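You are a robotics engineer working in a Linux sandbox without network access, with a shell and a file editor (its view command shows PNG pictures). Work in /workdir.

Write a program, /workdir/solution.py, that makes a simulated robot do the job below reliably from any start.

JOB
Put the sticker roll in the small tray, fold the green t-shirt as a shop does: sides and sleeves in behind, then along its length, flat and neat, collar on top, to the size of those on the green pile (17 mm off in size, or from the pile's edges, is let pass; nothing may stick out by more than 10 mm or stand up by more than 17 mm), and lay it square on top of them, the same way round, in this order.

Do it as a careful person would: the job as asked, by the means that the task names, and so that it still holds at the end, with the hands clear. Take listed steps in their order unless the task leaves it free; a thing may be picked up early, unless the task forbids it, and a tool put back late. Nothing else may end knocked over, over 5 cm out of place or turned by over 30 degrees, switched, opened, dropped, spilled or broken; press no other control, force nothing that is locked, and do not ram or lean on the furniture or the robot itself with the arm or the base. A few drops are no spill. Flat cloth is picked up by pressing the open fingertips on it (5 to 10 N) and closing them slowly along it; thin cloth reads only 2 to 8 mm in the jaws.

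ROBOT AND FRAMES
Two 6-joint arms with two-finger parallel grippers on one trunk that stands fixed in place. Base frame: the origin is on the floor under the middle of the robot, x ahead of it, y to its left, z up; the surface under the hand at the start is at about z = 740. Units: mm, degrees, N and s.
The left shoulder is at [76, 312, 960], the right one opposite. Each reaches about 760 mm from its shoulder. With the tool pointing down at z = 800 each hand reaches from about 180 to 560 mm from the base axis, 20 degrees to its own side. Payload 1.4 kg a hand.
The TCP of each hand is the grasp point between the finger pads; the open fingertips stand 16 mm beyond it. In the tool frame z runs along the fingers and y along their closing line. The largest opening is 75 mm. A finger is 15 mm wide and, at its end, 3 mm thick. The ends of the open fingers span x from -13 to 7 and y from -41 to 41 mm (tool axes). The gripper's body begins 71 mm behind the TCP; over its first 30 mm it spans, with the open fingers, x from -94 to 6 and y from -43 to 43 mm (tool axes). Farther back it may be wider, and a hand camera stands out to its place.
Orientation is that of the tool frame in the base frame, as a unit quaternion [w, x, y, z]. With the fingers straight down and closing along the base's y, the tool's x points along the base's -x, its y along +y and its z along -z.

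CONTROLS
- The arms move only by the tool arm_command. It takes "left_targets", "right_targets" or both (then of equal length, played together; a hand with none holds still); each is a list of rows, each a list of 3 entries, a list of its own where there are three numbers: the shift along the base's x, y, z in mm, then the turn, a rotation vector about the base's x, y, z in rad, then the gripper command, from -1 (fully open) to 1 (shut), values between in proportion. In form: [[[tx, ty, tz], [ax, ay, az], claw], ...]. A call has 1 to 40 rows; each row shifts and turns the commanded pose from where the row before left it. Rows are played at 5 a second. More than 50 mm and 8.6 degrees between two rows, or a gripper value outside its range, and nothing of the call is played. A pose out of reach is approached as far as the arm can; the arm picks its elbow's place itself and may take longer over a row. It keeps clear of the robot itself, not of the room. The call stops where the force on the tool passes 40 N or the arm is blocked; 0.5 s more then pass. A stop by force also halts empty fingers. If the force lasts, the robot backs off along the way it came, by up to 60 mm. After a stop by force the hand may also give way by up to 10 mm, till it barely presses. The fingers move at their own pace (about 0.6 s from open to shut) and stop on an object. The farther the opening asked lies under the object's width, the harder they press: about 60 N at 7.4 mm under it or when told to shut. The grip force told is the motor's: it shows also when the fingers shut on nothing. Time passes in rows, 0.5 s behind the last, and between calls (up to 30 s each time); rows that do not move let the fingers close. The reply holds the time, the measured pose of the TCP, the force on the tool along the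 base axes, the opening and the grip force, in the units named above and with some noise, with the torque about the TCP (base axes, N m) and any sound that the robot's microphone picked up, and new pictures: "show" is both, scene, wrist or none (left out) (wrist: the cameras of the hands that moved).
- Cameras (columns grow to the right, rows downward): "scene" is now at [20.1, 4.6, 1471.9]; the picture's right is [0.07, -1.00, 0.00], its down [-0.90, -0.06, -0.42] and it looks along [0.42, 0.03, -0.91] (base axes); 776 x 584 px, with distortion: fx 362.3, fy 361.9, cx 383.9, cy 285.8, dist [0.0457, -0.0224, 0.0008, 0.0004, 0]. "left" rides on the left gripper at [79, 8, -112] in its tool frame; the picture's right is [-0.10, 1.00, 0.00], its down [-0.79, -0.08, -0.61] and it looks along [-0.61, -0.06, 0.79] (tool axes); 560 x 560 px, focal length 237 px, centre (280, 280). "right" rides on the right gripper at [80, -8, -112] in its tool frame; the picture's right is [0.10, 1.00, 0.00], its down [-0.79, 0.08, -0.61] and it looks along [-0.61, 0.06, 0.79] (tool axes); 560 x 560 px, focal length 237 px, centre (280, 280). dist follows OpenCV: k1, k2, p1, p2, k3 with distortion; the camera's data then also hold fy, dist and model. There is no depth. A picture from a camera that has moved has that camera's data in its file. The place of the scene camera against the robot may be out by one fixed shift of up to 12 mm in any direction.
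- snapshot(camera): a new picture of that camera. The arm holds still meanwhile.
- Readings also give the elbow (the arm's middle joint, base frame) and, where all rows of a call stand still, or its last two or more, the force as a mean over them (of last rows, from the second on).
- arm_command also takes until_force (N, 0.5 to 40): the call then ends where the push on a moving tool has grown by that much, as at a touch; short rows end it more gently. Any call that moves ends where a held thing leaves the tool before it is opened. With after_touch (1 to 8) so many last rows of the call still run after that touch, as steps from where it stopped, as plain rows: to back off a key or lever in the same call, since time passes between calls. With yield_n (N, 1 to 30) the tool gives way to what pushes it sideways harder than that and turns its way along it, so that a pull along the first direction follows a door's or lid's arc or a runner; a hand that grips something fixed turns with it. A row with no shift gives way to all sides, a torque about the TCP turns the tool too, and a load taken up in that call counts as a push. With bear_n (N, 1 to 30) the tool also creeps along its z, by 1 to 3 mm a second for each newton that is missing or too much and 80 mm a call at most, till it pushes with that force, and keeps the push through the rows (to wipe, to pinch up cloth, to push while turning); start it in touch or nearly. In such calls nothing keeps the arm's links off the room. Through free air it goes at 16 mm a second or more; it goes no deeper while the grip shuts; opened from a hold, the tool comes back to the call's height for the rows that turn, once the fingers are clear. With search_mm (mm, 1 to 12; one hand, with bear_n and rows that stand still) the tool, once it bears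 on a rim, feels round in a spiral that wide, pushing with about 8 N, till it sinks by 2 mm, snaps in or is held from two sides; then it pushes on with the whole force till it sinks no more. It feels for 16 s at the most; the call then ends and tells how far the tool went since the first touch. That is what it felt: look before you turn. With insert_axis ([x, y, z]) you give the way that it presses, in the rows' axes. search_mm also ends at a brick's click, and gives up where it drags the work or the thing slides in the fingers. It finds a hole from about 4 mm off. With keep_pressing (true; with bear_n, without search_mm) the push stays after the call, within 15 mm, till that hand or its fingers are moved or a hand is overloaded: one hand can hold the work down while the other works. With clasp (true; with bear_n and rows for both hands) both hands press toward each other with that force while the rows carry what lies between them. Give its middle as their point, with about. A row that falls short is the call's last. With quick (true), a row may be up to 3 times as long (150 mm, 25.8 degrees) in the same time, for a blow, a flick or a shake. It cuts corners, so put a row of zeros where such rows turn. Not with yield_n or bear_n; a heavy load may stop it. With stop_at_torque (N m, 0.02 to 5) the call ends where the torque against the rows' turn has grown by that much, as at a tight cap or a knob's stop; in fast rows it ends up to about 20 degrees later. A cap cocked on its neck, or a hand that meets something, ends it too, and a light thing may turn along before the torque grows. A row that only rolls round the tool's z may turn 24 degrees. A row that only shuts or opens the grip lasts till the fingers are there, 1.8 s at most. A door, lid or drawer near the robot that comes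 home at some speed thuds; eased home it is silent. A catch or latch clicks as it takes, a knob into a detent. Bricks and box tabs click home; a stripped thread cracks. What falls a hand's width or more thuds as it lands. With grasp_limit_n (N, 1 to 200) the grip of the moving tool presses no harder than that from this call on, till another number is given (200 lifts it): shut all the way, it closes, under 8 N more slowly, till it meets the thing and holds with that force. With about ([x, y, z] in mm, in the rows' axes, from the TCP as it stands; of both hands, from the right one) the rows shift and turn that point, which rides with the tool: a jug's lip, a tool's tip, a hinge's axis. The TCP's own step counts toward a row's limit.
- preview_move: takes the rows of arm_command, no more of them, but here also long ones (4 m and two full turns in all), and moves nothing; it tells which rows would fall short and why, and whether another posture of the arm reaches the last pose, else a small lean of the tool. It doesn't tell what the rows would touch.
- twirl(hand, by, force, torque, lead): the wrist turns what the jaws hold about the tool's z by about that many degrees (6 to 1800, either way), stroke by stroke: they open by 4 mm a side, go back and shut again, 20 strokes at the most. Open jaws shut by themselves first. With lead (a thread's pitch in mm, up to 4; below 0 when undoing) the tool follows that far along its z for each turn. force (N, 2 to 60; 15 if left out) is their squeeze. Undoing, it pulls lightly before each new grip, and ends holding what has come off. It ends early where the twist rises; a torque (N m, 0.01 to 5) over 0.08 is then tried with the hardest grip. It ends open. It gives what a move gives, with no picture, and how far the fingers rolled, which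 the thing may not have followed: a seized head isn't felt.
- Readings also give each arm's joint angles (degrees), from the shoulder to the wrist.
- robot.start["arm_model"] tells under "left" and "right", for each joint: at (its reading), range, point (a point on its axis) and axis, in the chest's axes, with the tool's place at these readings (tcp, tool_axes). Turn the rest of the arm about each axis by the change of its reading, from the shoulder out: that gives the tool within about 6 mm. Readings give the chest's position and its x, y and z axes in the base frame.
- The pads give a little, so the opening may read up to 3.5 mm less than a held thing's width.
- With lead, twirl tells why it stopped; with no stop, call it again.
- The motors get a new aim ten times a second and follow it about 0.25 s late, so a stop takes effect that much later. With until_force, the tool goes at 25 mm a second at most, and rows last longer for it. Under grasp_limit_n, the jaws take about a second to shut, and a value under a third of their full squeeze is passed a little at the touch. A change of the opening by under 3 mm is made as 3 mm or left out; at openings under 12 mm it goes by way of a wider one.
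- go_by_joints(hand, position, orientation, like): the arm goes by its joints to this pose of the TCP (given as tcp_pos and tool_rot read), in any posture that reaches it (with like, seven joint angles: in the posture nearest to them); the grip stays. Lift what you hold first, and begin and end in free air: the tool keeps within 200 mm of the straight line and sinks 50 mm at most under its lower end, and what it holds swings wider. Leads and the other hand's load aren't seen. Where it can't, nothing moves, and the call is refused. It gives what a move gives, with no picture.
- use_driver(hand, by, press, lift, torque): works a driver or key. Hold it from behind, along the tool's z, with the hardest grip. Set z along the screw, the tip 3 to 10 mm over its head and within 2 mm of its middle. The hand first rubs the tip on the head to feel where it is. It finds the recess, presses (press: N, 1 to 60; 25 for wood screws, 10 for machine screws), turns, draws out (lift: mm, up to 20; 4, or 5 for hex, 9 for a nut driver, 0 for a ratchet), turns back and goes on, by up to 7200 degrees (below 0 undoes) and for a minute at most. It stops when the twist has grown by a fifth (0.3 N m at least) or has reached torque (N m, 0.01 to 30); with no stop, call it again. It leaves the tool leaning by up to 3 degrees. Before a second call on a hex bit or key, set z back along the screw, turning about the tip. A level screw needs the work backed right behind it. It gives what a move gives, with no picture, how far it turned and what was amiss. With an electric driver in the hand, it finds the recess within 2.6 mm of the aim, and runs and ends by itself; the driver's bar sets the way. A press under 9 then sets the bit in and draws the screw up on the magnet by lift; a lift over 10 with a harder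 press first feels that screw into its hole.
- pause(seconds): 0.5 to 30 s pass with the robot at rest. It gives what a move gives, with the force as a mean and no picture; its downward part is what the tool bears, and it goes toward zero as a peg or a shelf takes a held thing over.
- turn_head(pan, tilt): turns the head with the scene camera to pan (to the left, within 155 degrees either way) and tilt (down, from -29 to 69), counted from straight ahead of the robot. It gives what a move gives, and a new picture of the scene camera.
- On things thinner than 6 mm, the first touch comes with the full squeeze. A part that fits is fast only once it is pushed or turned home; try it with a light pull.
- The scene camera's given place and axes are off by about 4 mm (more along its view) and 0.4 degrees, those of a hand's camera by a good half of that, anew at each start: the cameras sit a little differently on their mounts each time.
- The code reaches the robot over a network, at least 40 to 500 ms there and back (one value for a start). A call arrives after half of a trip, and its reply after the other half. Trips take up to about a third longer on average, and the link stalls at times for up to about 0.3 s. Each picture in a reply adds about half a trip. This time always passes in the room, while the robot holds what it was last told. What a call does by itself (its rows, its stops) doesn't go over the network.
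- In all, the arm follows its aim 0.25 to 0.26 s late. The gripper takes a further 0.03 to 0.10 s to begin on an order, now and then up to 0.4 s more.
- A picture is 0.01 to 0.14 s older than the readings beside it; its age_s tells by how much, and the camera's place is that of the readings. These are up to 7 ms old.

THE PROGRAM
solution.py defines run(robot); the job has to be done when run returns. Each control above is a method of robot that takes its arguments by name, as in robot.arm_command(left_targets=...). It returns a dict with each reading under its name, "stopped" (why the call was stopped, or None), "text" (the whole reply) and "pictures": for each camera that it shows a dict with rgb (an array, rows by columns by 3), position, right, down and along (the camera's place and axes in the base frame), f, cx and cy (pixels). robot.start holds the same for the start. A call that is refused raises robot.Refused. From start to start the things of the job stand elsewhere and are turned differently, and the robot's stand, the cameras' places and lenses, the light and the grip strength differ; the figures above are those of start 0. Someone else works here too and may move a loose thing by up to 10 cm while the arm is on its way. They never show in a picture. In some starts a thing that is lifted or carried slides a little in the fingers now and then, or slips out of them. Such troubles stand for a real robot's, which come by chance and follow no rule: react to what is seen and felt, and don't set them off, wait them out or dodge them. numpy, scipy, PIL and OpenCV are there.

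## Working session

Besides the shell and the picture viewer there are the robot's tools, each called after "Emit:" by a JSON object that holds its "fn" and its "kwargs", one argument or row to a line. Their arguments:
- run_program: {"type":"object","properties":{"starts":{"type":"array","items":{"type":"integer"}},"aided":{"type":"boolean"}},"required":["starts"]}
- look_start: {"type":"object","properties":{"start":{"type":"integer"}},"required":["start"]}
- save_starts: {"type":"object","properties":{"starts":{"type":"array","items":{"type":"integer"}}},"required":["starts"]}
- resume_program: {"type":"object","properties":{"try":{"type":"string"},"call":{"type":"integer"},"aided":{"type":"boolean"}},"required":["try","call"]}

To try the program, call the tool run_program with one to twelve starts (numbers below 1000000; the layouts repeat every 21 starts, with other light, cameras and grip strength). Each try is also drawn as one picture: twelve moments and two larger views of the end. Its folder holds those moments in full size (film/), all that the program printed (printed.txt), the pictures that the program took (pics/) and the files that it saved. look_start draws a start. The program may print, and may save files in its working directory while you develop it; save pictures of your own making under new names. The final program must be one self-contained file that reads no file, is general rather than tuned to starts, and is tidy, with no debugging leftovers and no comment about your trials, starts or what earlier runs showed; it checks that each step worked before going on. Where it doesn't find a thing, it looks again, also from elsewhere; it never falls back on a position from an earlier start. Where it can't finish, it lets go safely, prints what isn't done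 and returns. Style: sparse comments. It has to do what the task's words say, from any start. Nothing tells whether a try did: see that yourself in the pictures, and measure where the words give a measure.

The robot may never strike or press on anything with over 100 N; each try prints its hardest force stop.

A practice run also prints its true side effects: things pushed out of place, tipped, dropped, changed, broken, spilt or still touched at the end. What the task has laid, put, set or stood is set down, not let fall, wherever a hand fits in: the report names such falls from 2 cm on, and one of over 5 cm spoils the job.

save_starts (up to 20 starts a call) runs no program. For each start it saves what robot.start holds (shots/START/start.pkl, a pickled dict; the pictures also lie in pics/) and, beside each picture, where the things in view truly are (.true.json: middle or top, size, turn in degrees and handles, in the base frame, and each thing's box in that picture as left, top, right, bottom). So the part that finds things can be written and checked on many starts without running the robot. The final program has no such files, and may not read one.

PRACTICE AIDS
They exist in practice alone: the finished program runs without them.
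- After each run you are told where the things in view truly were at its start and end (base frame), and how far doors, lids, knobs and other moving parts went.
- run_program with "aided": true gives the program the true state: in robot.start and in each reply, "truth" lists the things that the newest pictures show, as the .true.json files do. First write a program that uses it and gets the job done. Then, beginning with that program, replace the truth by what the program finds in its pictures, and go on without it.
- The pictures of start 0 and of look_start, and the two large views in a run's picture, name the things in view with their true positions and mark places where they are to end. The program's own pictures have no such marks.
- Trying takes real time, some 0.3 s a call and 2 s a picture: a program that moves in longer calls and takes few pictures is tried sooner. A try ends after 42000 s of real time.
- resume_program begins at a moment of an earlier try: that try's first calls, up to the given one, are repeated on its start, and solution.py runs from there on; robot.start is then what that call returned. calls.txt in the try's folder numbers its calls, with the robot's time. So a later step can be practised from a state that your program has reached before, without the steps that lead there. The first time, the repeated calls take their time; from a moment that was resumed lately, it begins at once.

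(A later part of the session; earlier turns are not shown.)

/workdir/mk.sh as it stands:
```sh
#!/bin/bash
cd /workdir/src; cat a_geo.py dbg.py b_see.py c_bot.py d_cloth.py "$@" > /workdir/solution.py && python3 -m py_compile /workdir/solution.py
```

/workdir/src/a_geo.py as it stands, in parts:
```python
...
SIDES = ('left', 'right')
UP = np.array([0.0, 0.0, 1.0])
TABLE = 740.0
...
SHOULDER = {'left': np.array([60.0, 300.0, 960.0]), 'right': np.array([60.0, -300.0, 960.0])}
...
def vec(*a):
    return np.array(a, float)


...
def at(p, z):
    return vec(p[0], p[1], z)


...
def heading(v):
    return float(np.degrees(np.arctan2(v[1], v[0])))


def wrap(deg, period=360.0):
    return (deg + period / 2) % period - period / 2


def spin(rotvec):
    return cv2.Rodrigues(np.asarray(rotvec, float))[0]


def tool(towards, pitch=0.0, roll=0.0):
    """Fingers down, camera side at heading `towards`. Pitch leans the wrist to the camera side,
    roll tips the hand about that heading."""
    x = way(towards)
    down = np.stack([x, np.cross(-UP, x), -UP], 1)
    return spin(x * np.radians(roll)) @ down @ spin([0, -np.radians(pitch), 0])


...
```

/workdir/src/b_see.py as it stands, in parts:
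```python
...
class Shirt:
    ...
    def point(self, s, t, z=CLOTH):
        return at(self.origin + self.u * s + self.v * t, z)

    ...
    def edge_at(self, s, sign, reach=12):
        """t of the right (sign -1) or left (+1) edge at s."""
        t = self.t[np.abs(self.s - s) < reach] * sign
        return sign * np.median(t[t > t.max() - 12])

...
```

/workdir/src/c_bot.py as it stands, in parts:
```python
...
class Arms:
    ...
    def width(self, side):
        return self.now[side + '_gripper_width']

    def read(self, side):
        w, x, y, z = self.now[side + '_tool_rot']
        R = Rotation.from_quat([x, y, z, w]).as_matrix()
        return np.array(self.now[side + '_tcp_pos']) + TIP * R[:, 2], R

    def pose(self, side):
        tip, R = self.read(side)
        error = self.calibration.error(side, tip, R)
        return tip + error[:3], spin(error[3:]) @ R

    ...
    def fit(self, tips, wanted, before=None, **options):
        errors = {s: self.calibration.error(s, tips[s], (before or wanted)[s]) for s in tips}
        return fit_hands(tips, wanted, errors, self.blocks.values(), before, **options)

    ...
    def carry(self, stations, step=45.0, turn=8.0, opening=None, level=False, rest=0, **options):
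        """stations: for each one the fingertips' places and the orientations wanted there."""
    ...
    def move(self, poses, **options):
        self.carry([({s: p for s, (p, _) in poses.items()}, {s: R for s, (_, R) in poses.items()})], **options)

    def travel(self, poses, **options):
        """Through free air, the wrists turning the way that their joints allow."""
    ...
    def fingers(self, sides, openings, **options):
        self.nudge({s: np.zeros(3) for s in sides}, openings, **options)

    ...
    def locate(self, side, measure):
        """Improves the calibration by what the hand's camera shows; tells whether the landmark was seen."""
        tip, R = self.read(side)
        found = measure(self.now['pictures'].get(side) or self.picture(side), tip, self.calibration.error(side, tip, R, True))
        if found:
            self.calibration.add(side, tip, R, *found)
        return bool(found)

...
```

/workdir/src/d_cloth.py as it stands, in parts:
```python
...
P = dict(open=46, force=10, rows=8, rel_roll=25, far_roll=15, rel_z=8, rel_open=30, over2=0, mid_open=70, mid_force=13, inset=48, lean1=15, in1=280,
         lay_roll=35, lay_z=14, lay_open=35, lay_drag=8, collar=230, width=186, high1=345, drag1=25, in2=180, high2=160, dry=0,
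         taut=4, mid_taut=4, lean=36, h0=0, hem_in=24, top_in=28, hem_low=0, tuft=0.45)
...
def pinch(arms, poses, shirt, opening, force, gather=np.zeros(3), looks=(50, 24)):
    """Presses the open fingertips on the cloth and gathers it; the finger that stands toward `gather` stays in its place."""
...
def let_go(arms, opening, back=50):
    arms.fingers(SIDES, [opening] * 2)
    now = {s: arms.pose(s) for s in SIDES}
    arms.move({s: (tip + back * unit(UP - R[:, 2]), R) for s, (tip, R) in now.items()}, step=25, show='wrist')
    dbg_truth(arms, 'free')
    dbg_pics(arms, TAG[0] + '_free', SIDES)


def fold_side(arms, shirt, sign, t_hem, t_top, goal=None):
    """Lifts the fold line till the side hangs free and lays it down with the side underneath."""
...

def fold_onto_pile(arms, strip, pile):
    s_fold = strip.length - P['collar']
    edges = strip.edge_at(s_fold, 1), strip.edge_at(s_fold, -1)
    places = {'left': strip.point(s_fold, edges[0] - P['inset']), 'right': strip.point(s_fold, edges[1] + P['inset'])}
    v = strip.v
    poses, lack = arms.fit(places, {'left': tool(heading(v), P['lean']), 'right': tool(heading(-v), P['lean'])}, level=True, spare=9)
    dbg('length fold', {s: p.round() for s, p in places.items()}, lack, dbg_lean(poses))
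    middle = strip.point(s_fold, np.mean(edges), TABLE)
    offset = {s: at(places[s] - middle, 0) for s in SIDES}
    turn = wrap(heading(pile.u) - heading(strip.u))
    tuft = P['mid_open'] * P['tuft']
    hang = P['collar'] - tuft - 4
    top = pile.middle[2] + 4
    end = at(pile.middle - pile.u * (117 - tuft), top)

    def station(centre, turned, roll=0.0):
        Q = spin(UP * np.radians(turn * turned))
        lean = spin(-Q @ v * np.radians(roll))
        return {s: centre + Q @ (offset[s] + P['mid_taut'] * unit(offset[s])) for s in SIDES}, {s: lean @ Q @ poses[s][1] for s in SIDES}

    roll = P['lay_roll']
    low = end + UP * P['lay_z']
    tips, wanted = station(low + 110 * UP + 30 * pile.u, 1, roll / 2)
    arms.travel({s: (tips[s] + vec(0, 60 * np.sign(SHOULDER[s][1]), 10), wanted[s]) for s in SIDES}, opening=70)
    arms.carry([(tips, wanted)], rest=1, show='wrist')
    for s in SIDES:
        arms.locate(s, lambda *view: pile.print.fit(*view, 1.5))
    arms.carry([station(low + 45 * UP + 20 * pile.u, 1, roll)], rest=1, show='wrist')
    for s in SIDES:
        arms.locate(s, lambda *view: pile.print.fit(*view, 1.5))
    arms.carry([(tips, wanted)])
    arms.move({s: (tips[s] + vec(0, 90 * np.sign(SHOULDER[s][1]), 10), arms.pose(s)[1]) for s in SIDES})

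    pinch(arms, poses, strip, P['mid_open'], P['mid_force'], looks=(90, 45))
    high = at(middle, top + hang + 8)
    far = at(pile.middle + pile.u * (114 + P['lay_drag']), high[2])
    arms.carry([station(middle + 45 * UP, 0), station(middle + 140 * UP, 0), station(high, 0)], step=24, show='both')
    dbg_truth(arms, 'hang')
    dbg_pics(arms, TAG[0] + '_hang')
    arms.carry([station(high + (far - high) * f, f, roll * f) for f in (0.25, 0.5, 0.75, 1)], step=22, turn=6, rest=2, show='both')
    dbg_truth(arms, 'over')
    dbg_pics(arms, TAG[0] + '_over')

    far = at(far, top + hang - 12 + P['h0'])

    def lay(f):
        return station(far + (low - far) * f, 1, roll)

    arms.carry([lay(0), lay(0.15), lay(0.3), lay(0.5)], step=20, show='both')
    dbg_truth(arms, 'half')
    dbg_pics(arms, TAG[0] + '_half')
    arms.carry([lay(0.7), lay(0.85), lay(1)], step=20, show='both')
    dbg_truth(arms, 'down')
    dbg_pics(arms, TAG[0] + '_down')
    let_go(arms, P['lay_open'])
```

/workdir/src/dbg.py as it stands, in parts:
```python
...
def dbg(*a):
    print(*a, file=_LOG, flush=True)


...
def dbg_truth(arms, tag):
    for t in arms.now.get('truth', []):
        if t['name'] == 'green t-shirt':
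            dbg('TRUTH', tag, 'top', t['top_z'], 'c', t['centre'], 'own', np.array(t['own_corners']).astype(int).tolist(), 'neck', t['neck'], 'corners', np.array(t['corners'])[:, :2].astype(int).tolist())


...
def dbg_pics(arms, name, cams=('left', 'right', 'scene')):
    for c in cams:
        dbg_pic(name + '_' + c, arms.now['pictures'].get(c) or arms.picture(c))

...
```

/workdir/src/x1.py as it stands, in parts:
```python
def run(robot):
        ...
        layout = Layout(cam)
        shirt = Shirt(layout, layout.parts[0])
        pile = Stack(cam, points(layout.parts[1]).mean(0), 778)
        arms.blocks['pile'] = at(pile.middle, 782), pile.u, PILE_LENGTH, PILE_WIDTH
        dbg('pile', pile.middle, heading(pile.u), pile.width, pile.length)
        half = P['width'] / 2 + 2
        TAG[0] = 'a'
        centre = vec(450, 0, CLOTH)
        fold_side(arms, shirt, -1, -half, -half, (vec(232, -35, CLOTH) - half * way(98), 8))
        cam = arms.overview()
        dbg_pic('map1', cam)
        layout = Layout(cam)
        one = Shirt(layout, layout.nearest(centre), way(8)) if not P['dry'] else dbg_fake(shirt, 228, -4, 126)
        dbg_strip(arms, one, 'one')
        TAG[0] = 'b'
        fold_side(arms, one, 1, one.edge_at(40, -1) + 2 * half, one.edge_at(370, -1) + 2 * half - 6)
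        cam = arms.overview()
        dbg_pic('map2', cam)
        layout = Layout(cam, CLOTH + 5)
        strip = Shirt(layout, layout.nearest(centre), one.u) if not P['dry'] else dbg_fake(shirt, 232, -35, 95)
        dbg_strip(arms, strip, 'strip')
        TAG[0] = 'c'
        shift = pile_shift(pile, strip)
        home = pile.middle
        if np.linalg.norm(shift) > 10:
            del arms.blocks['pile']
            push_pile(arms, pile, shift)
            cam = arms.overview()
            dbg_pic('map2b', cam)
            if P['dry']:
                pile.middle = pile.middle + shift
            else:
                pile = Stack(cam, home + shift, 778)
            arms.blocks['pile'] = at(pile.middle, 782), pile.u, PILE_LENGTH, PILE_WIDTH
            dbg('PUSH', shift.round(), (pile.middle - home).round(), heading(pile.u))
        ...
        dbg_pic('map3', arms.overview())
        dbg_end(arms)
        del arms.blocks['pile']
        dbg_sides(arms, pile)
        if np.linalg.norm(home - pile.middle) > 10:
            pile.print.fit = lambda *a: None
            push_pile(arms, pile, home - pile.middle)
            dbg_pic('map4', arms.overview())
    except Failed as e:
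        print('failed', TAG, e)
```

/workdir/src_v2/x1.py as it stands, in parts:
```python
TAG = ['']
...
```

View /workdir/pics/a.png

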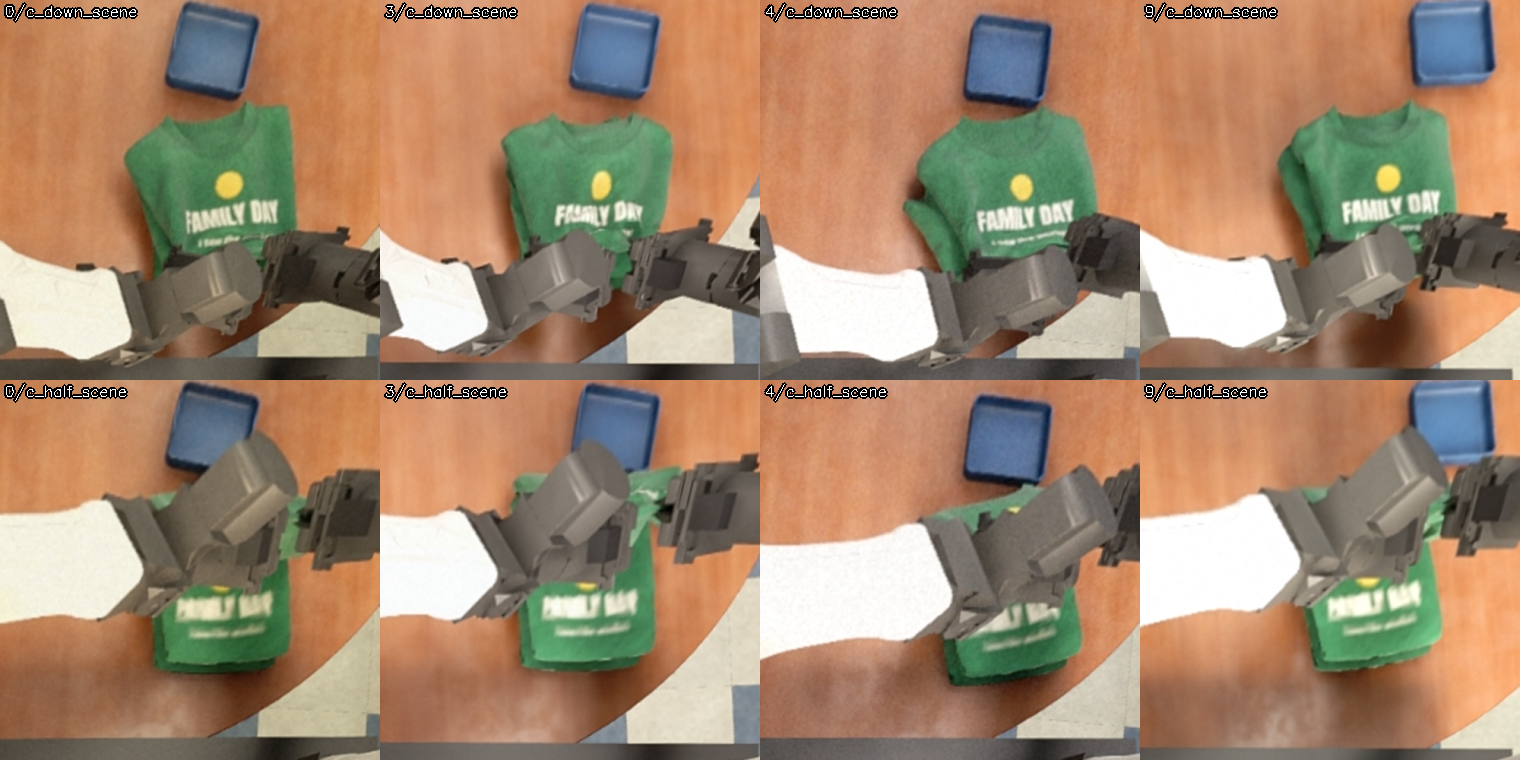

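```bash
cd /workdir && cp -r src src_v3 && python3 - <<'E'
import re
s=open('src/d_cloth.py').read()
s=s[:s.index('def fold_onto_pile')]+'''def fold_onto_pile(arms, strip, pile):
    s_fold = strip.length - P['collar']
    edges = strip.edge_at(s_fold, 1), strip.edge_at(s_fold, -1)
    v = strip.v
    middle = strip.point(s_fold, np.mean(edges), TABLE)
    half = (edges[0] - edges[1]) / 2
    outward = {'left': v, 'right': -v}

    def grips(inset, height, lean):
        return arms.fit({s: middle + outward[s] * (half - inset) + height * UP for s in SIDES}, {s: tool(heading(outward[s]), lean) for s in SIDES}, level=True, spare=9)[0]

    deep = grips(P['inset2'], P['z2'], P['lean2'])
    turn = wrap(heading(pile.u) - heading(strip.u))
    tuft = P['mid_open'] * P['tuft'] + P['depth']
    hang = P['collar'] - tuft - 4
    top = pile.middle[2] + 4
    low = at(pile.middle - pile.u * (113 - tuft), top + P['lay_z'])

    def station(centre, turned, roll=0.0):
        Q = spin(UP * np.radians(turn * turned)) @ spin(-v * np.radians(roll))
        grip = (deep['left'][0] + deep['right'][0]) / 2
        return {s: centre + Q @ (deep[s][0] - grip + P['mid_taut'] * outward[s]) for s in SIDES}, {s: Q @ deep[s][1] for s in SIDES}

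    roll = P['lay_roll']
    tips, wanted = station(low + 110 * UP, 1, 18)
    arms.travel({s: (tips[s] + vec(0, 60 * np.sign(SHOULDER[s][1]), 10), wanted[s]) for s in SIDES}, opening=70)
    arms.carry([(tips, wanted)], rest=1, show='wrist')
    for s in SIDES:
        arms.locate(s, lambda *view: pile.print.fit(*view, 1.5))
    arms.carry([station(low + 45 * UP, 1, 35)], rest=1, show='wrist')
    for s in SIDES:
        arms.locate(s, lambda *view: pile.print.fit(*view, 1.5))
    arms.carry([(tips, wanted)])
    arms.move({s: (tips[s] + vec(0, 90 * np.sign(SHOULDER[s][1]), 10), arms.pose(s)[1]) for s in SIDES})

    pinch(arms, grips(P['inset'], 3, P['lean']), strip, P['mid_open'], P['mid_force'], looks=(90, 45))
    arms.move(grips(P['inset'], P['z2'] + P['depth'], P['lean']), step=15, rest=1, level=True, show='wrist')
    dbg_pics(arms, 'c_tent', SIDES)
    deep = grips(P['inset2'], P['z2'], P['lean2'])
    for sides in ([['right'], ['left']] if P['alternate'] else [SIDES]):
        arms.fingers(sides, [P['re_open']])
        arms.move({s: deep[s] for s in sides}, step=15, rest=1, level=True, show='wrist')
        dbg_pics(arms, 'c_around', sides)
        arms.fingers(sides, [P['re_open'] * 0.7, P['re_open'] * 0.4, 0, 0], show='wrist')
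        dbg_pics(arms, 'c_deep', sides)
    dbg('PINCH d', [(s, (arms.pose(s)[0] - deep[s][0]).round().tolist(), arms.width(s)) for s in SIDES])
    deep = {s: arms.pose(s) for s in SIDES}
    high = at(middle, top + hang + 8)
    far = at(pile.middle + pile.u * (114 + P['lay_drag']), high[2])
    arms.carry([station(middle + 60 * UP, 0), station(middle + 140 * UP, 0), station(high, 0)], step=24, show='both')
    dbg_truth(arms, 'hang')
    dbg_pics(arms, TAG[0] + '_hang')
    arms.carry([station(high + (far - high) * f, f, P['far_lean'] * f) for f in (0.25, 0.5, 0.75, 1)], step=22, turn=6, rest=2, show='both')
    dbg_truth(arms, 'over')
    dbg_pics(arms, TAG[0] + '_over')

    far = at(far, top + hang - 12 + P['h0'])

    def lay(f):
        return station(far + (low - far) * f, 1, P['far_lean'] + (roll - P['far_lean']) * f)

    arms.carry([lay(f) for f in (0, 0.15, 0.3, 0.5, 0.7, 0.85, 1)], step=20, show='both')
    dbg_truth(arms, 'down')
    dbg_pics(arms, TAG[0] + '_down')
    let_go(arms, P['lay_open'], 40 + P['depth'])
'''
s=re.sub(r"P = dict\(.*?\)\n\n", """P = dict(open=34, force=10, rows=8, rel_roll=25, far_roll=15, rel_z=8, rel_open=30, over2=8, mid_open=60, mid_force=10, inset=30, lean1=15, in1=280,
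         lay_roll=50, far_lean=25, lay_z=18, lay_open=35, lay_drag=8, collar=230, width=186, high1=345, drag1=25, in2=180, high2=160, dry=0,
         taut=4, mid_taut=0, lean=34, h0=0, hem_in=24, top_in=28, hem_low=0, tuft=0.45, inset2=48, z2=18, lean2=42, depth=35, alternate=1, re_open=50)

""", s, 1, re.S)
open('src/d_cloth.py','w').write(s)
x=open('src/x1.py').read()
x=re.sub(r"    V = dict\(.*?\)\n    P.update", """    V = dict(depth=(22, 36, 50)[i % 3], alternate=(1, 0)[i // 3 % 2], inset2=(44, 54)[i // 6], mid_open=(50, 70)[i % 2], lay_roll=(45, 60)[i // 2 % 2],
             in2=(180, 205)[i // 6], high2=(160, 185)[i % 2])
    P.update""", x, 1, re.S)
x=x.replace("fold_side(arms, shirt, -1, -half, -half,","fold_side(arms, shirt, -1, -half + 10, -half,")
x=x.replace("one.edge_at(40, -1) + 2 * half, one.edge_at(370, -1) + 2 * half - 6)","one.edge_at(40, -1) + 168, one.edge_at(370, -1) + 184)")
x=x[:x.index("        del arms.blocks['pile']\n        dbg_sides")]+x[x.index("    except Failed"):]
open('src/x1.py','w').write(x)
E
./mk.sh x1.py && for s in 2 6; do python3 fake.py $s | sed -n '/STRIP strip/,$p' | cut -c1-200; done
```

```text
STRIP strip at [455, -4] 8 [[-95, 95], [-95, 95], [-95, 95], [-95, 95], [-95, 95]] spot [192, -81] len 453 
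 t70.4 w2 n13 R [458, -469, 888] F[0, 0, 0] w75.0 [('r', 96, -11, 4)]  
 t72.6 w2 n7 R [458, -469, 748] F[0, 0, 0] w75.0 [('r', 95, -14, 0)]  
 t75.6 w2 n11 R [433, -364, 748] F[0, 0, 0] w75.0 [('r', 95, -14, 0)]  
 t77.6 w2 n6 R [435, -392, 888] F[0, 0, 0] w75.0 [('r', 95, -14, 0)]  
 t80.8 w2 n12 L [230, 520, 930] F[0, 0, 0] w30.0 R [230, -520, 930] F[0, 0, 0] w75.0 [('l', -170, 0, 0), ('r', 169, 0, 0)]  
PUSH [-23.  77.   0.] [-23.  77.   0.] 4.892537622414127
 t85.4 w2 n19 L [359, -160, 920] F[0, 0, 0] w70.0 R [368, -381, 920] F[0, 0, 0] w70.0 [('l', 80, 39, 18), ('r', -89, 28, -15)]  
 t86.8 w2 n3 L [359, -220, 910] F[0, 0, 0] w70.0 R [368, -321, 910] F[0, 0, 0] w70.0 [('l', 79, 39, 18), ('r', -79, 31, -17)]  
 t88.2 w2 n3 L [359, -220, 845] F[0, 0, 0] w70.0 R [368, -321, 845] F[0, 0, 0] w70.0 [('l', 68, 34, 34), ('r', -72, 28, -33)]  
 t89.4 w2 n2 L [359, -220, 910] F[0, 0, 0] w70.0 R [368, -321, 910] F[0, 0, 0] w70.0 [('l', 78, 39, 19), ('r', -78, 31, -19)]  
 t90.8 w2 n3 L [359, -130, 920] F[0, 0, 0] w70.0 R [368, -411, 920] F[0, 0, 0] w70.0 [('l', 78, 39, 19), ('r', -93, 27, -16)]  
 t93.2 w2 n8 L [444, 170, 883] F[0, 0, 0] w50.0 R [462, -178, 883] F[0, 0, 0] w50.0 [('l', 97, 34, 0), ('r', -82, 29, 0)]  
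 t94.8 w2 n4 L [444, 60, 858] F[0, 0, 0] w50.0 R [462, -68, 858] F[0, 0, 0] w50.0 [('l', 98, 34, 0), ('r', -82, 29, 0)]  
 t96.2 w2 n3 L [444, 60, 833] F[0, 0, 0] w50.0 R [462, -68, 833] F[0, 0, 0] w50.0 [('l', 98, 34, 0), ('r', -82, 29, 0)]  
 t97.6 w2 n3 L [444, 60, 788] F[0, 0, 0] w50.0 R [462, -68, 788] F[0, 0, 0] w50.0 [('l', 98, 34, 0), ('r', -82, 29, 0)]  
 t98.6 w2 n1 L [444, 60, 755] F[0, 0, 0] w50.0 R [462, -68, 755] F[0, 0, 0] w50.0 [('l', 98, 34, 0), ('r', -82, 29, 0)]  
 t99.8 w2 n2 L [444, 60, 740] F[0, 0, 0] w50.0 R [462, -68, 740] F[0, 0, 0] w50.0 [('l', 98, 34, 0), ('r', -82, 29, 0)]  
 t101.2 w2 n3 L [421, 74, 710] F[0, 0, 0] w50.0 R [444, -79, 711] F[0, 0, 0] w50.0 [('l', 101, 30, -4), ('r', -84, 27, 4)]  
 t103.6 w2 n8 L [421, 74, 710] F[0, 0, 0] w4.0 R [444, -79, 711] F[0, 0, 0] w4.0 [('l', 101, 30, -4), ('r', -84, 27, 4)]  
 t105.2 w2 n4 L [444, 60, 762] F[0, 0, 0] w4.0 R [462, -68, 762] F[0, 0, 0] w4.0 [('l', 98, 34, 0), ('r', -82, 29, 0)]  
PINCH c [('left', [-23.0, 14.0, -33.0], [-23.0, 14.0, -33.0], 4), ('right', [-17.0, -10.0, -32.0], [-17.0, -10.0, -32.0], 4)]
 t107.0 w2 n5 L [444, 60, 808] F[0, 0, 0] w4.0 R [462, -68, 808] F[0, 0, 0] w4.0 [('l', 98, 34, 0), ('r', -82, 34, 0)]  
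 t108.0 w2 n1 R [462, -68, 808] F[0, 0, 0] w50.0 [('r', -82, 34, 0)]  
 t109.8 w2 n5 R [460, -54, 758] F[0, 0, 0] w50.0 [('r', -82, 35, 0)]  
 t111.4 w2 n4 R [460, -54, 758] F[0, 0, 0] w4.0 [('r', -82, 35, 0)]  
 t112.4 w2 n1 L [444, 60, 808] F[0, 0, 0] w50.0 [('l', 98, 34, 0)]  
 t114.2 w2 n5 L [446, 47, 758] F[0, 0, 0] w50.0 [('l', 98, 41, 0)]  
 t115.8 w2 n4 L [446, 47, 758] F[0, 0, 0] w4.0 [('l', 98, 41, 0)]  
PINCH d [('left', [0.0, 0.0, -0.0], 4), ('right', [0.0, -0.0, -0.0], 4)]
 t118.4 w2 n9 L [446, 47, 944] F[0, 0, 0] w4.0 R [460, -54, 943] F[0, 0, 0] w4.0 [('l', 98, 41, 0), ('r', -82, 35, 0)]  
 t122.0 w2 n14 L [521, -206, 943] F[0, 0, 0] w4.0 R [529, -307, 944] F[0, 0, 0] w4.0 [('l', 70, 41, 29), ('r', -69, 32, -24)]  
 t126.0 w2 n16 L [359, -220, 800] F[0, 0, 0] w4.0 R [368, -321, 800] F[0, 0, 0] w4.0 [('l', 59, 21, 57), ('r', -64, 26, -50)]  
 t127.2 w2 n2 L [359, -220, 800] F[0, 0, 0] w35.0 R [368, -321, 800] F[0, 0, 0] w35.0 [('l', 59, 21, 57), ('r', -64, 26, -50)]  
 t128.8 w2 n4 L [322, -187, 876] F[0, 0, 0] w35.0 R [333, -352, 877] F[0, 0, 0] w35.0 [('l', 59, 21, 57), ('r', -74, 27, -49)]  
 t130.2 w2 n3 L [322, -97, 876] F[0, 0, 0] w35.0 R [333, -442, 877] F[0, 0, 0] w35.0 [('l', 59, 21, 57), ('r', -88, 27, -49)]  
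 t135.2 w2 n21 L [230, 520, 930] F[0, 0, 0] w35.0 R [230, -520, 930] F[0, 0, 0] w35.0 [('l', -171, 0, 1), ('r', 171, 1, 0)]  
END no truth

STRIP strip at [455, -4] 8 [[-95, 95], [-95, 95], [-95, 95], [-95, 95], [-95, 95]] spot [216, -83] len 450 
 t71.0 w2 n13 R [489, -480, 888] F[0, 0, 0] w75.0 [('r', 97, -9, 7)]  
 t73.2 w2 n7 R [489, -480, 748] F[0, 0, 0] w75.0 [('r', 96, -13, 0)]  
 t76.2 w2 n11 R [448, -365, 748] F[0, 0, 0] w75.0 [('r', 96, -14, 0)]  
 t78.2 w2 n6 R [451, -392, 888] F[0, 0, 0] w75.0 [('r', 96, -14, 0)]  
 t81.4 w2 n12 L [230, 520, 930] F[0, 0, 0] w30.0 R [230, -520, 930] F[0, 0, 0] w75.0 [('l', -170, 0, 0), ('r', 169, 0, 0)]  
PUSH [-38.  87.   0.] [-38.  87.   0.] 6.344975776481402
 t86.0 w2 n19 L [334, -176, 920] F[0, 0, 0] w70.0 R [343, -377, 920] F[0, 0, 0] w70.0 [('l', 81, 39, 18), ('r', -90, 27, -14)]  
 t87.4 w2 n3 L [334, -236, 910] F[0, 0, 0] w70.0 R [343, -317, 910] F[0, 0, 0] w70.0 [('l', 80, 41, 18), ('r', -80, 31, -16)]  
 t88.8 w2 n3 L [334, -236, 845] F[0, 0, 0] w70.0 R [343, -317, 845] F[0, 0, 0] w70.0 [('l', 67, 36, 34), ('r', -74, 29, -31)]  
 t90.0 w2 n2 L [334, -236, 910] F[0, 0, 0] w70.0 R [343, -317, 910] F[0, 0, 0] w70.0 [('l', 79, 41, 19), ('r', -80, 31, -17)]  
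 t91.4 w2 n3 L [334, -146, 920] F[0, 0, 0] w70.0 R [343, -407, 920] F[0, 0, 0] w70.0 [('l', 79, 41, 19), ('r', -94, 26, -15)]  
 t93.8 w2 n8 L [441, 170, 883] F[0, 0, 0] w50.0 R [459, -179, 883] F[0, 0, 0] w50.0 [('l', 97, 34, 0), ('r', -82, 29, 0)]  
 t95.4 w2 n4 L [441, 60, 858] F[0, 0, 0] w50.0 R [459, -69, 858] F[0, 0, 0] w50.0 [('l', 98, 34, 0), ('r', -82, 29, 0)]  
 t96.8 w2 n3 L [441, 60, 833] F[0, 0, 0] w50.0 R [459, -69, 833] F[0, 0, 0] w50.0 [('l', 98, 34, 0), ('r', -82, 29, 0)]  
 t98.2 w2 n3 L [441, 60, 788] F[0, 0, 0] w50.0 R [459, -69, 788] F[0, 0, 0] w50.0 [('l', 98, 34, 0), ('r', -82, 29, 0)]  
 t99.2 w2 n1 L [441, 60, 755] F[0, 0, 0] w50.0 R [459, -69, 755] F[0, 0, 0] w50.0 [('l', 98, 34, 0), ('r', -82, 29, 0)]  
 t100.4 w2 n2 L [441, 60, 740] F[0, 0, 0] w50.0 R [459, -69, 740] F[0, 0, 0] w50.0 [('l', 98, 34, 0), ('r', -82, 29, 0)]  
 t101.8 w2 n3 L [418, 74, 710] F[0, 0, 0] w50.0 R [442, -79, 711] F[0, 0, 0] w50.0 [('l', 101, 30, -4), ('r', -84, 27, 4)]  
 t104.2 w2 n8 L [418, 74, 710] F[0, 0, 0] w4.0 R [442, -79, 711] F[0, 0, 0] w4.0 [('l', 101, 30, -4), ('r', -84, 27, 4)]  
 t105.8 w2 n4 L [441, 60, 762] F[0, 0, 0] w4.0 R [459, -69, 762] F[0, 0, 0] w4.0 [('l', 98, 34, 0), ('r', -82, 29, 0)]  
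PINCH c [('left', [-23.0, 14.0, -33.0], [-23.0, 14.0, -33.0], 4), ('right', [-17.0, -10.0, -32.0], [-17.0, -10.0, -32.0], 4)]
 t107.2 w2 n3 L [441, 60, 780] F[0, 0, 0] w4.0 R [459, -69, 780] F[0, 0, 0] w4.0 [('l', 98, 34, 0), ('r', -82, 34, 0)]  
 t108.2 w2 n1 R [459, -69, 780] F[0, 0, 0] w50.0 [('r', -82, 34, 0)]  
 t109.8 w2 n4 R [456, -45, 758] F[0, 0, 0] w50.0 [('r', -82, 35, 0)]  
 t111.4 w2 n4 R [456, -45, 758] F[0, 0, 0] w4.0 [('r', -82, 35, 0)]  
 t112.4 w2 n1 L [441, 60, 780] F[0, 0, 0] w50.0 [('l', 98, 34, 0)]  
 t114.0 w2 n4 L [444, 36, 758] F[0, 0, 0] w50.0 [('l', 98, 41, 0)]  
 t115.6 w2 n4 L [444, 36, 758] F[0, 0, 0] w4.0 [('l', 98, 41, 0)]  
PINCH d [('left', [-0.0, 0.0, 0.0], 4), ('right', [0.0, -0.0, -0.0], 4)]
 t118.4 w2 n10 L [444, 36, 972] F[0, 0, 0] w4.0 R [456, -45, 971] F[0, 0, 0] w4.0 [('l', 98, 41, 0), ('r', -82, 35, 0)]  
 t122.0 w2 n14 L [523, -215, 972] F[0, 0, 0] w4.0 R [532, -296, 971] F[0, 0, 0] w4.0 [('l', 68, 43, 31), ('r', -67, 32, -24)]  
 t126.0 w2 n16 L [334, -236, 800] F[0, 0, 0] w4.0 R [343, -317, 800] F[0, 0, 0] w4.0 [('l', 58, 22, 52), ('r', -69, 30, -42)]  
 t127.2 w2 n2 L [334, -236, 800] F[0, 0, 0] w35.0 R [343, -317, 800] F[0, 0, 0] w35.0 [('l', 58, 22, 52), ('r', -69, 30, -42)]  
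 t128.6 w2 n3 L [311, -214, 853] F[0, 0, 0] w35.0 R [321, -338, 855] F[0, 0, 0] w35.0 [('l', 58, 22, 52), ('r', -76, 29, -41)]  
 t129.6 w2 n1 L [311, -214, 880] F[0, 0, 0] w35.0 R [321, -338, 880] F[0, 0, 0] w35.0 [('l', 58, 22, 52), ('r', -76, 29, -41)]  
 t131.0 w2 n3 L [311, -124, 880] F[0, 0, 0] w35.0 R [321, -428, 880] F[0, 0, 0] w35.0 [('l', 58, 22, 52), ('r', -92, 28, -40)]  
 t136.2 w2 n22 L [230, 520, 930] F[0, 0, 0] w35.0 R [230, -520, 930] F[0, 0, 0] w35.0 [('l', -171, 0, 1), ('r', 171, 1, 0)]  
END no truth
<stdin>:69: DeprecationWarning: 'count' is passed as positional argument
<stdin>:76: DeprecationWarning: 'count' is passed as positional argument
```

Emit:
{"fn": "run_program", "kwargs": {
  "starts": [0,1,2,3,4,5,6,7,8,9,17,13],
  "aided": true
}}

```text
start 0: the program ran to its end; ended at 190 s after 115 calls; force stops 0; side effects: none; picture: runs/018_start0/film.png
truly, at the start (base frame, mm): sticker roll middle [529.0, 326.0, 754.0], turned 89.0 degrees; green t-shirt middle [449.0, 51.0, 742.0], its own corners (two of the hem, then the upper outer ends) [[615.0, 283.0, 742.0], [282.0, 283.0, 742.0], [196.0, -63.0, 743.0], [701.0, -63.0, 743.0]], the middle of its top edge [448.0, -151.0, 742.0], 100% lying open; folded green t-shirt middle [395.0, -293.0, 771.0], turned -88.0 degrees; folded green t-shirt middle [396.0, -287.0, 750.0], turned -91.0 degrees; small tray middle [611.0, -279.0, 751.0], turned 167.0 degrees
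truly, at the end (base frame, mm): sticker roll middle [529.0, 326.0, 754.0], turned 89.0 degrees; prize dish top [611.0, -279.0, 744.0], turned 167.0 degrees; green t-shirt middle [411.0, -280.0, 798.0], its own corners (two of the hem, then the upper outer ends) [[478.0, -237.0, 787.0], [487.0, -327.0, 785.0], [464.0, -248.0, 788.0], [475.0, -320.0, 805.0]], the middle of its top edge [516.0, -273.0, 768.0], 27% lying open; folded green t-shirt middle [395.0, -284.0, 771.0], turned -87.0 degrees; folded green t-shirt middle [396.0, -276.0, 750.0], turned -89.0 degrees

start 1: the program ran to its end; ended at 145 s after 115 calls; force stops 0; side effects: prize pile was pushed out of place; picture: runs/018_start1/film.png
truly, at the start (base frame, mm): sticker roll middle [339.0, 261.0, 754.0], turned 170.0 degrees; prize dish top [627.0, -376.0, 744.0], turned -180.0 degrees; green t-shirt middle [427.0, -12.0, 742.0], its own corners (two of the hem, then the upper outer ends) [[577.0, 231.0, 742.0], [245.0, 208.0, 742.0], [184.0, -144.0, 743.0], [687.0, -109.0, 743.0]], the middle of its top edge [442.0, -214.0, 742.0], 100% lying open; folded green t-shirt middle [424.0, -375.0, 771.0], turned -83.0 degrees; folded green t-shirt middle [424.0, -367.0, 750.0], turned -86.0 degrees; small tray middle [627.0, -376.0, 751.0], turned -180.0 degrees
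truly, at the end (base frame, mm): sticker roll middle [339.0, 261.0, 754.0], turned 170.0 degrees; prize dish top [627.0, -376.0, 744.0], turned -180.0 degrees; green t-shirt middle [430.0, -270.0, 795.0], its own corners (two of the hem, then the upper outer ends) [[510.0, -173.0, 785.0], [500.0, -282.0, 798.0], [487.0, -247.0, 789.0], [495.0, -287.0, 809.0]], the middle of its top edge [525.0, -258.0, 773.0], 28% lying open; folded green t-shirt middle [411.0, -283.0, 771.0], turned -81.0 degrees; folded green t-shirt middle [410.0, -274.0, 750.0], turned -82.0 degrees

start 2: the program ran to its end; ended at 149 s after 115 calls; force stops 0; side effects: prize pile was pushed out of place; picture: runs/018_start2/film.png
truly, at the start (base frame, mm): sticker roll middle [323.0, 312.0, 754.0], turned 46.0 degrees; prize dish top [631.0, -318.0, 744.0], turned -166.0 degrees; green t-shirt middle [405.0, 5.0, 742.0], its own corners (two of the hem, then the upper outer ends) [[525.0, 264.0, 742.0], [198.0, 202.0, 742.0], [179.0, -155.0, 743.0], [675.0, -60.0, 743.0]], the middle of its top edge [443.0, -194.0, 742.0], 100% lying open; folded green t-shirt middle [423.0, -343.0, 771.0], turned -85.0 degrees; folded green t-shirt middle [421.0, -342.0, 750.0], turned -88.0 degrees
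truly, at the end (base frame, mm): sticker roll middle [323.0, 312.0, 754.0], turned 46.0 degrees; prize dish top [631.0, -318.0, 744.0], turned -166.0 degrees; green t-shirt middle [441.0, -261.0, 803.0], its own corners (two of the hem, then the upper outer ends) [[477.0, -220.0, 788.0], [504.0, -246.0, 783.0], [514.0, -219.0, 782.0], [496.0, -291.0, 819.0]], the middle of its top edge [554.0, -254.0, 814.0], 22% lying open; folded green t-shirt middle [410.0, -263.0, 771.0], turned -84.0 degrees; folded green t-shirt middle [409.0, -260.0, 750.0], turned -85.0 degrees

start 3: the program ran to its end; ended at 135 s after 100 calls; force stops 0; side effects: none; picture: runs/018_start3/film.png
truly, at the start (base frame, mm): sticker roll middle [402.0, 421.0, 754.0], turned 55.0 degrees; prize dish top [621.0, -303.0, 744.0], turned 170.0 degrees; green t-shirt middle [415.0, 85.0, 742.0], its own corners (two of the hem, then the upper outer ends) [[553.0, 335.0, 742.0], [222.0, 295.0, 742.0], [178.0, -59.0, 743.0], [679.0, 1.0, 743.0]], the middle of its top edge [439.0, -116.0, 742.0], 100% lying open; folded green t-shirt middle [406.0, -259.0, 771.0], turned -86.0 degrees; folded green t-shirt middle [405.0, -256.0, 750.0], turned -89.0 degrees; small tray middle [621.0, -303.0, 751.0], turned 170.0 degrees
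truly, at the end (base frame, mm): sticker roll middle [402.0, 421.0, 754.0], turned 55.0 degrees; prize dish top [621.0, -303.0, 744.0], turned 170.0 degrees; green t-shirt middle [438.0, -253.0, 796.0], its own corners (two of the hem, then the upper outer ends) [[514.0, -172.0, 779.0], [522.0, -303.0, 785.0], [517.0, -261.0, 782.0], [519.0, -229.0, 781.0]], the middle of its top edge [532.0, -257.0, 763.0], 29% lying open; folded green t-shirt middle [406.0, -259.0, 771.0], turned -86.0 degrees; folded green t-shirt middle [405.0, -256.0, 750.0], turned -89.0 degrees

start 4: the program ran to its end; ended at 133 s after 102 calls; force stops 0; side effects: none; picture: runs/018_start4/film.png
truly, at the start (base frame, mm): sticker roll middle [425.0, 365.0, 754.0], turned 29.0 degrees; prize dish top [601.0, -327.0, 744.0], turned 173.0 degrees; green t-shirt middle [439.0, 47.0, 742.0], its own corners (two of the hem, then the upper outer ends) [[610.0, 276.0, 742.0], [277.0, 282.0, 742.0], [185.0, -63.0, 743.0], [690.0, -72.0, 743.0]], the middle of its top edge [436.0, -156.0, 742.0], 100% lying open; folded green t-shirt middle [386.0, -316.0, 771.0], turned -77.0 degrees; folded green t-shirt middle [384.0, -309.0, 750.0], turned -80.0 degrees; small tray middle [601.0, -327.0, 751.0], turned 173.0 degrees
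truly, at the end (base frame, mm): sticker roll middle [425.0, 365.0, 754.0], turned 29.0 degrees; prize dish top [601.0, -327.0, 744.0], turned 173.0 degrees; green t-shirt middle [415.0, -314.0, 795.0], its own corners (two of the hem, then the upper outer ends) [[494.0, -253.0, 780.0], [482.0, -358.0, 788.0], [481.0, -297.0, 783.0], [486.0, -329.0, 798.0]], the middle of its top edge [508.0, -291.0, 763.0], 28% lying open; folded green t-shirt middle [385.0, -316.0, 771.0], turned -77.0 degrees; folded green t-shirt middle [384.0, -309.0, 750.0], turned -80.0 degrees

start 5: the program ran to its end; ended at 196 s after 111 calls; force stops 0; side effects: prize pile was pushed out of place; picture: runs/018_start5/film.png
truly, at the start (base frame, mm): sticker roll middle [315.0, 269.0, 754.0], turned -128.0 degrees; prize dish top [649.0, -321.0, 744.0], turned -179.0 degrees; green t-shirt middle [435.0, 8.0, 742.0], its own corners (two of the hem, then the upper outer ends) [[566.0, 261.0, 742.0], [237.0, 214.0, 742.0], [201.0, -141.0, 743.0], [701.0, -70.0, 743.0]], the middle of its top edge [463.0, -193.0, 742.0], 100% lying open; folded green t-shirt middle [443.0, -347.0, 771.0], turned -85.0 degrees; folded green t-shirt middle [441.0, -345.0, 750.0], turned -88.0 degrees; small tray middle [649.0, -321.0, 751.0], turned -179.0 degrees
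truly, at the end (base frame, mm): sticker roll middle [315.0, 269.0, 754.0], turned -128.0 degrees; prize dish top [649.0, -321.0, 744.0], turned -179.0 degrees; green t-shirt middle [467.0, -254.0, 798.0], its own corners (two of the hem, then the upper outer ends) [[501.0, -197.0, 783.0], [508.0, -235.0, 783.0], [535.0, -224.0, 774.0], [537.0, -246.0, 801.0]], the middle of its top edge [565.0, -252.0, 766.0], 27% lying open; folded green t-shirt middle [418.0, -252.0, 771.0], turned -83.0 degrees; folded green t-shirt middle [418.0, -247.0, 750.0], turned -85.0 degrees

start 6: the program ran to its end; ended at 173 s after 117 calls; force stops 0; side effects: prize pile was pushed out of place; picture: runs/018_start6/film.png
truly, at the start (base frame, mm): sticker roll middle [437.0, 368.0, 754.0], turned -34.0 degrees; prize dish top [658.0, -340.0, 744.0], turned -178.0 degrees; green t-shirt middle [444.0, 15.0, 742.0], its own corners (two of the hem, then the upper outer ends) [[584.0, 264.0, 742.0], [253.0, 228.0, 742.0], [206.0, -126.0, 743.0], [707.0, -71.0, 743.0]], the middle of its top edge [466.0, -186.0, 742.0], 100% lying open; folded green t-shirt middle [451.0, -349.0, 771.0], turned -84.0 degrees; folded green t-shirt middle [451.0, -344.0, 750.0], turned -86.0 degrees
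truly, at the end (base frame, mm): sticker roll middle [437.0, 368.0, 754.0], turned -34.0 degrees; prize dish top [658.0, -340.0, 744.0], turned -178.0 degrees; green t-shirt middle [447.0, -245.0, 799.0], its own corners (two of the hem, then the upper outer ends) [[490.0, -210.0, 797.0], [551.0, -284.0, 786.0], [486.0, -198.0, 797.0], [502.0, -289.0, 808.0]], the middle of its top edge [553.0, -229.0, 775.0], 26% lying open; folded green t-shirt middle [436.0, -257.0, 771.0], turned -82.0 degrees; folded green t-shirt middle [436.0, -249.0, 750.0], turned -82.0 degrees

start 7: the program ran to its end; ended at 148 s after 102 calls; force stops 0; side effects: none; picture: runs/018_start7/film.png
truly, at the start (base frame, mm): sticker roll middle [441.0, 458.0, 754.0], turned 69.0 degrees; prize dish top [636.0, -193.0, 744.0], turned -175.0 degrees; green t-shirt middle [416.0, 119.0, 742.0], its own corners (two of the hem, then the upper outer ends) [[547.0, 372.0, 742.0], [217.0, 324.0, 742.0], [183.0, -31.0, 743.0], [682.0, 42.0, 743.0]], the middle of its top edge [445.0, -82.0, 742.0], 100% lying open; folded green t-shirt middle [423.0, -240.0, 771.0], turned -70.0 degrees; folded green t-shirt middle [421.0, -232.0, 750.0], turned -72.0 degrees; small tray middle [636.0, -193.0, 751.0], turned -175.0 degrees
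truly, at the end (base frame, mm): sticker roll middle [441.0, 458.0, 754.0], turned 69.0 degrees; prize dish top [636.0, -193.0, 744.0], turned -175.0 degrees; green t-shirt middle [446.0, -227.0, 795.0], its own corners (two of the hem, then the upper outer ends) [[474.0, -119.0, 755.0], [539.0, -223.0, 784.0], [508.0, -193.0, 783.0], [524.0, -200.0, 800.0]], the middle of its top edge [551.0, -207.0, 780.0], 29% lying open; folded green t-shirt middle [423.0, -240.0, 771.0], turned -70.0 degrees; folded green t-shirt middle [421.0, -232.0, 750.0], turned -72.0 degrees

start 8: the program ran to its end; ended at 154 s after 115 calls; force stops 0; side effects: prize pile was pushed out of place; picture: runs/018_start8/film.png
truly, at the start (base frame, mm): sticker roll middle [394.0, 363.0, 754.0], turned -121.0 degrees; prize dish top [657.0, -303.0, 744.0], turned -180.0 degrees; green t-shirt middle [455.0, 59.0, 742.0], its own corners (two of the hem, then the upper outer ends) [[603.0, 303.0, 742.0], [271.0, 277.0, 742.0], [212.0, -75.0, 743.0], [715.0, -36.0, 743.0]], the middle of its top edge [470.0, -143.0, 742.0], 100% lying open; folded green t-shirt middle [450.0, -291.0, 771.0], turned -91.0 degrees; folded green t-shirt middle [448.0, -290.0, 750.0], turned -94.0 degrees; small tray middle [657.0, -303.0, 751.0], turned -180.0 degrees
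truly, at the end (base frame, mm): sticker roll middle [394.0, 363.0, 754.0], turned -121.0 degrees; prize dish top [657.0, -303.0, 744.0], turned -180.0 degrees; green t-shirt middle [465.0, -236.0, 800.0], its own corners (two of the hem, then the upper outer ends) [[537.0, -173.0, 784.0], [514.0, -223.0, 783.0], [536.0, -184.0, 796.0], [516.0, -280.0, 805.0]], the middle of its top edge [561.0, -262.0, 773.0], 24% lying open; folded green t-shirt middle [438.0, -240.0, 771.0], turned -89.0 degrees; folded green t-shirt middle [436.0, -238.0, 750.0], turned -91.0 degrees

start 9: the program ran to its end; ended at 187 s after 111 calls; force stops 0; side effects: prize pile was pushed out of place; picture: runs/018_start9/film.png
truly, at the start (base frame, mm): sticker roll middle [525.0, 240.0, 754.0], turned -62.0 degrees; prize dish top [646.0, -423.0, 744.0], turned -176.0 degrees; green t-shirt middle [422.0, -74.0, 742.0], its own corners (two of the hem, then the upper outer ends) [[554.0, 179.0, 742.0], [224.0, 132.0, 742.0], [188.0, -223.0, 743.0], [688.0, -152.0, 743.0]], the middle of its top edge [450.0, -275.0, 742.0], 100% lying open; folded green t-shirt middle [437.0, -443.0, 771.0], turned -81.0 degrees; folded green t-shirt middle [437.0, -437.0, 750.0], turned -84.0 degrees; footstool leg middle [567.0, 572.0, 619.0], turned -176.0 degrees; small tray middle [646.0, -423.0, 751.0], turned -176.0 degrees
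truly, at the end (base frame, mm): sticker roll middle [525.0, 240.0, 754.0], turned -62.0 degrees; prize dish top [646.0, -423.0, 744.0], turned -176.0 degrees; green t-shirt middle [441.0, -273.0, 795.0], its own corners (two of the hem, then the upper outer ends) [[499.0, -223.0, 796.0], [500.0, -313.0, 785.0], [527.0, -286.0, 782.0], [517.0, -276.0, 794.0]], the middle of its top edge [530.0, -250.0, 756.0], 30% lying open; folded green t-shirt middle [413.0, -285.0, 771.0], turned -80.0 degrees; folded green t-shirt middle [414.0, -284.0, 750.0], turned -81.0 degrees

start 17: the program ran to its end; ended at 160 s after 109 calls; force stops 0; side effects: none; picture: runs/018_start17/film.png
truly, at the start (base frame, mm): sticker roll middle [498.0, 348.0, 754.0], turned -116.0 degrees; prize dish top [597.0, -317.0, 744.0], turned 174.0 degrees; green t-shirt middle [438.0, 66.0, 742.0], its own corners (two of the hem, then the upper outer ends) [[613.0, 291.0, 742.0], [280.0, 304.0, 742.0], [181.0, -39.0, 743.0], [685.0, -59.0, 743.0]], the middle of its top edge [430.0, -137.0, 742.0], 100% lying open; folded green t-shirt middle [383.0, -299.0, 771.0], turned -109.0 degrees; folded green t-shirt middle [382.0, -298.0, 750.0], turned -112.0 degrees; small tray middle [597.0, -317.0, 751.0], turned 174.0 degrees
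truly, at the end (base frame, mm): sticker roll middle [498.0, 348.0, 754.0], turned -116.0 degrees; prize dish top [597.0, -317.0, 744.0], turned 174.0 degrees; green t-shirt middle [420.0, -274.0, 800.0], its own corners (two of the hem, then the upper outer ends) [[484.0, -225.0, 783.0], [480.0, -302.0, 783.0], [498.0, -245.0, 796.0], [457.0, -336.0, 804.0]], the middle of its top edge [515.0, -299.0, 777.0], 24% lying open; folded green t-shirt middle [394.0, -270.0, 771.0], turned -107.0 degrees; folded green t-shirt middle [392.0, -273.0, 750.0], turned -108.0 degrees

start 13: the program ran to its end; ended at 173 s after 109 calls; force stops 0; side effects: prize pile was pushed out of place; picture: runs/018_start13/film.png
truly, at the start (base frame, mm): sticker roll middle [349.0, 299.0, 754.0], turned -109.0 degrees; green t-shirt middle [421.0, 31.0, 742.0], its own corners (two of the hem, then the upper outer ends) [[559.0, 281.0, 742.0], [228.0, 241.0, 742.0], [184.0, -113.0, 743.0], [686.0, -53.0, 743.0]], the middle of its top edge [446.0, -171.0, 742.0], 100% lying open; folded green t-shirt middle [437.0, -323.0, 771.0], turned -86.0 degrees; folded green t-shirt middle [435.0, -319.0, 750.0], turned -89.0 degrees; small tray middle [639.0, -322.0, 751.0], turned -177.0 degrees
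truly, at the end (base frame, mm): sticker roll middle [349.0, 299.0, 754.0], turned -109.0 degrees; prize dish top [639.0, -322.0, 744.0], turned -177.0 degrees; green t-shirt middle [468.0, -259.0, 794.0], its own corners (two of the hem, then the upper outer ends) [[546.0, -200.0, 764.0], [478.0, -235.0, 783.0], [529.0, -258.0, 776.0], [538.0, -262.0, 789.0]], the middle of its top edge [554.0, -254.0, 750.0], 26% lying open; folded green t-shirt middle [415.0, -275.0, 771.0], turned -84.0 degrees; folded green t-shirt middle [415.0, -271.0, 750.0], turned -87.0 degrees
```

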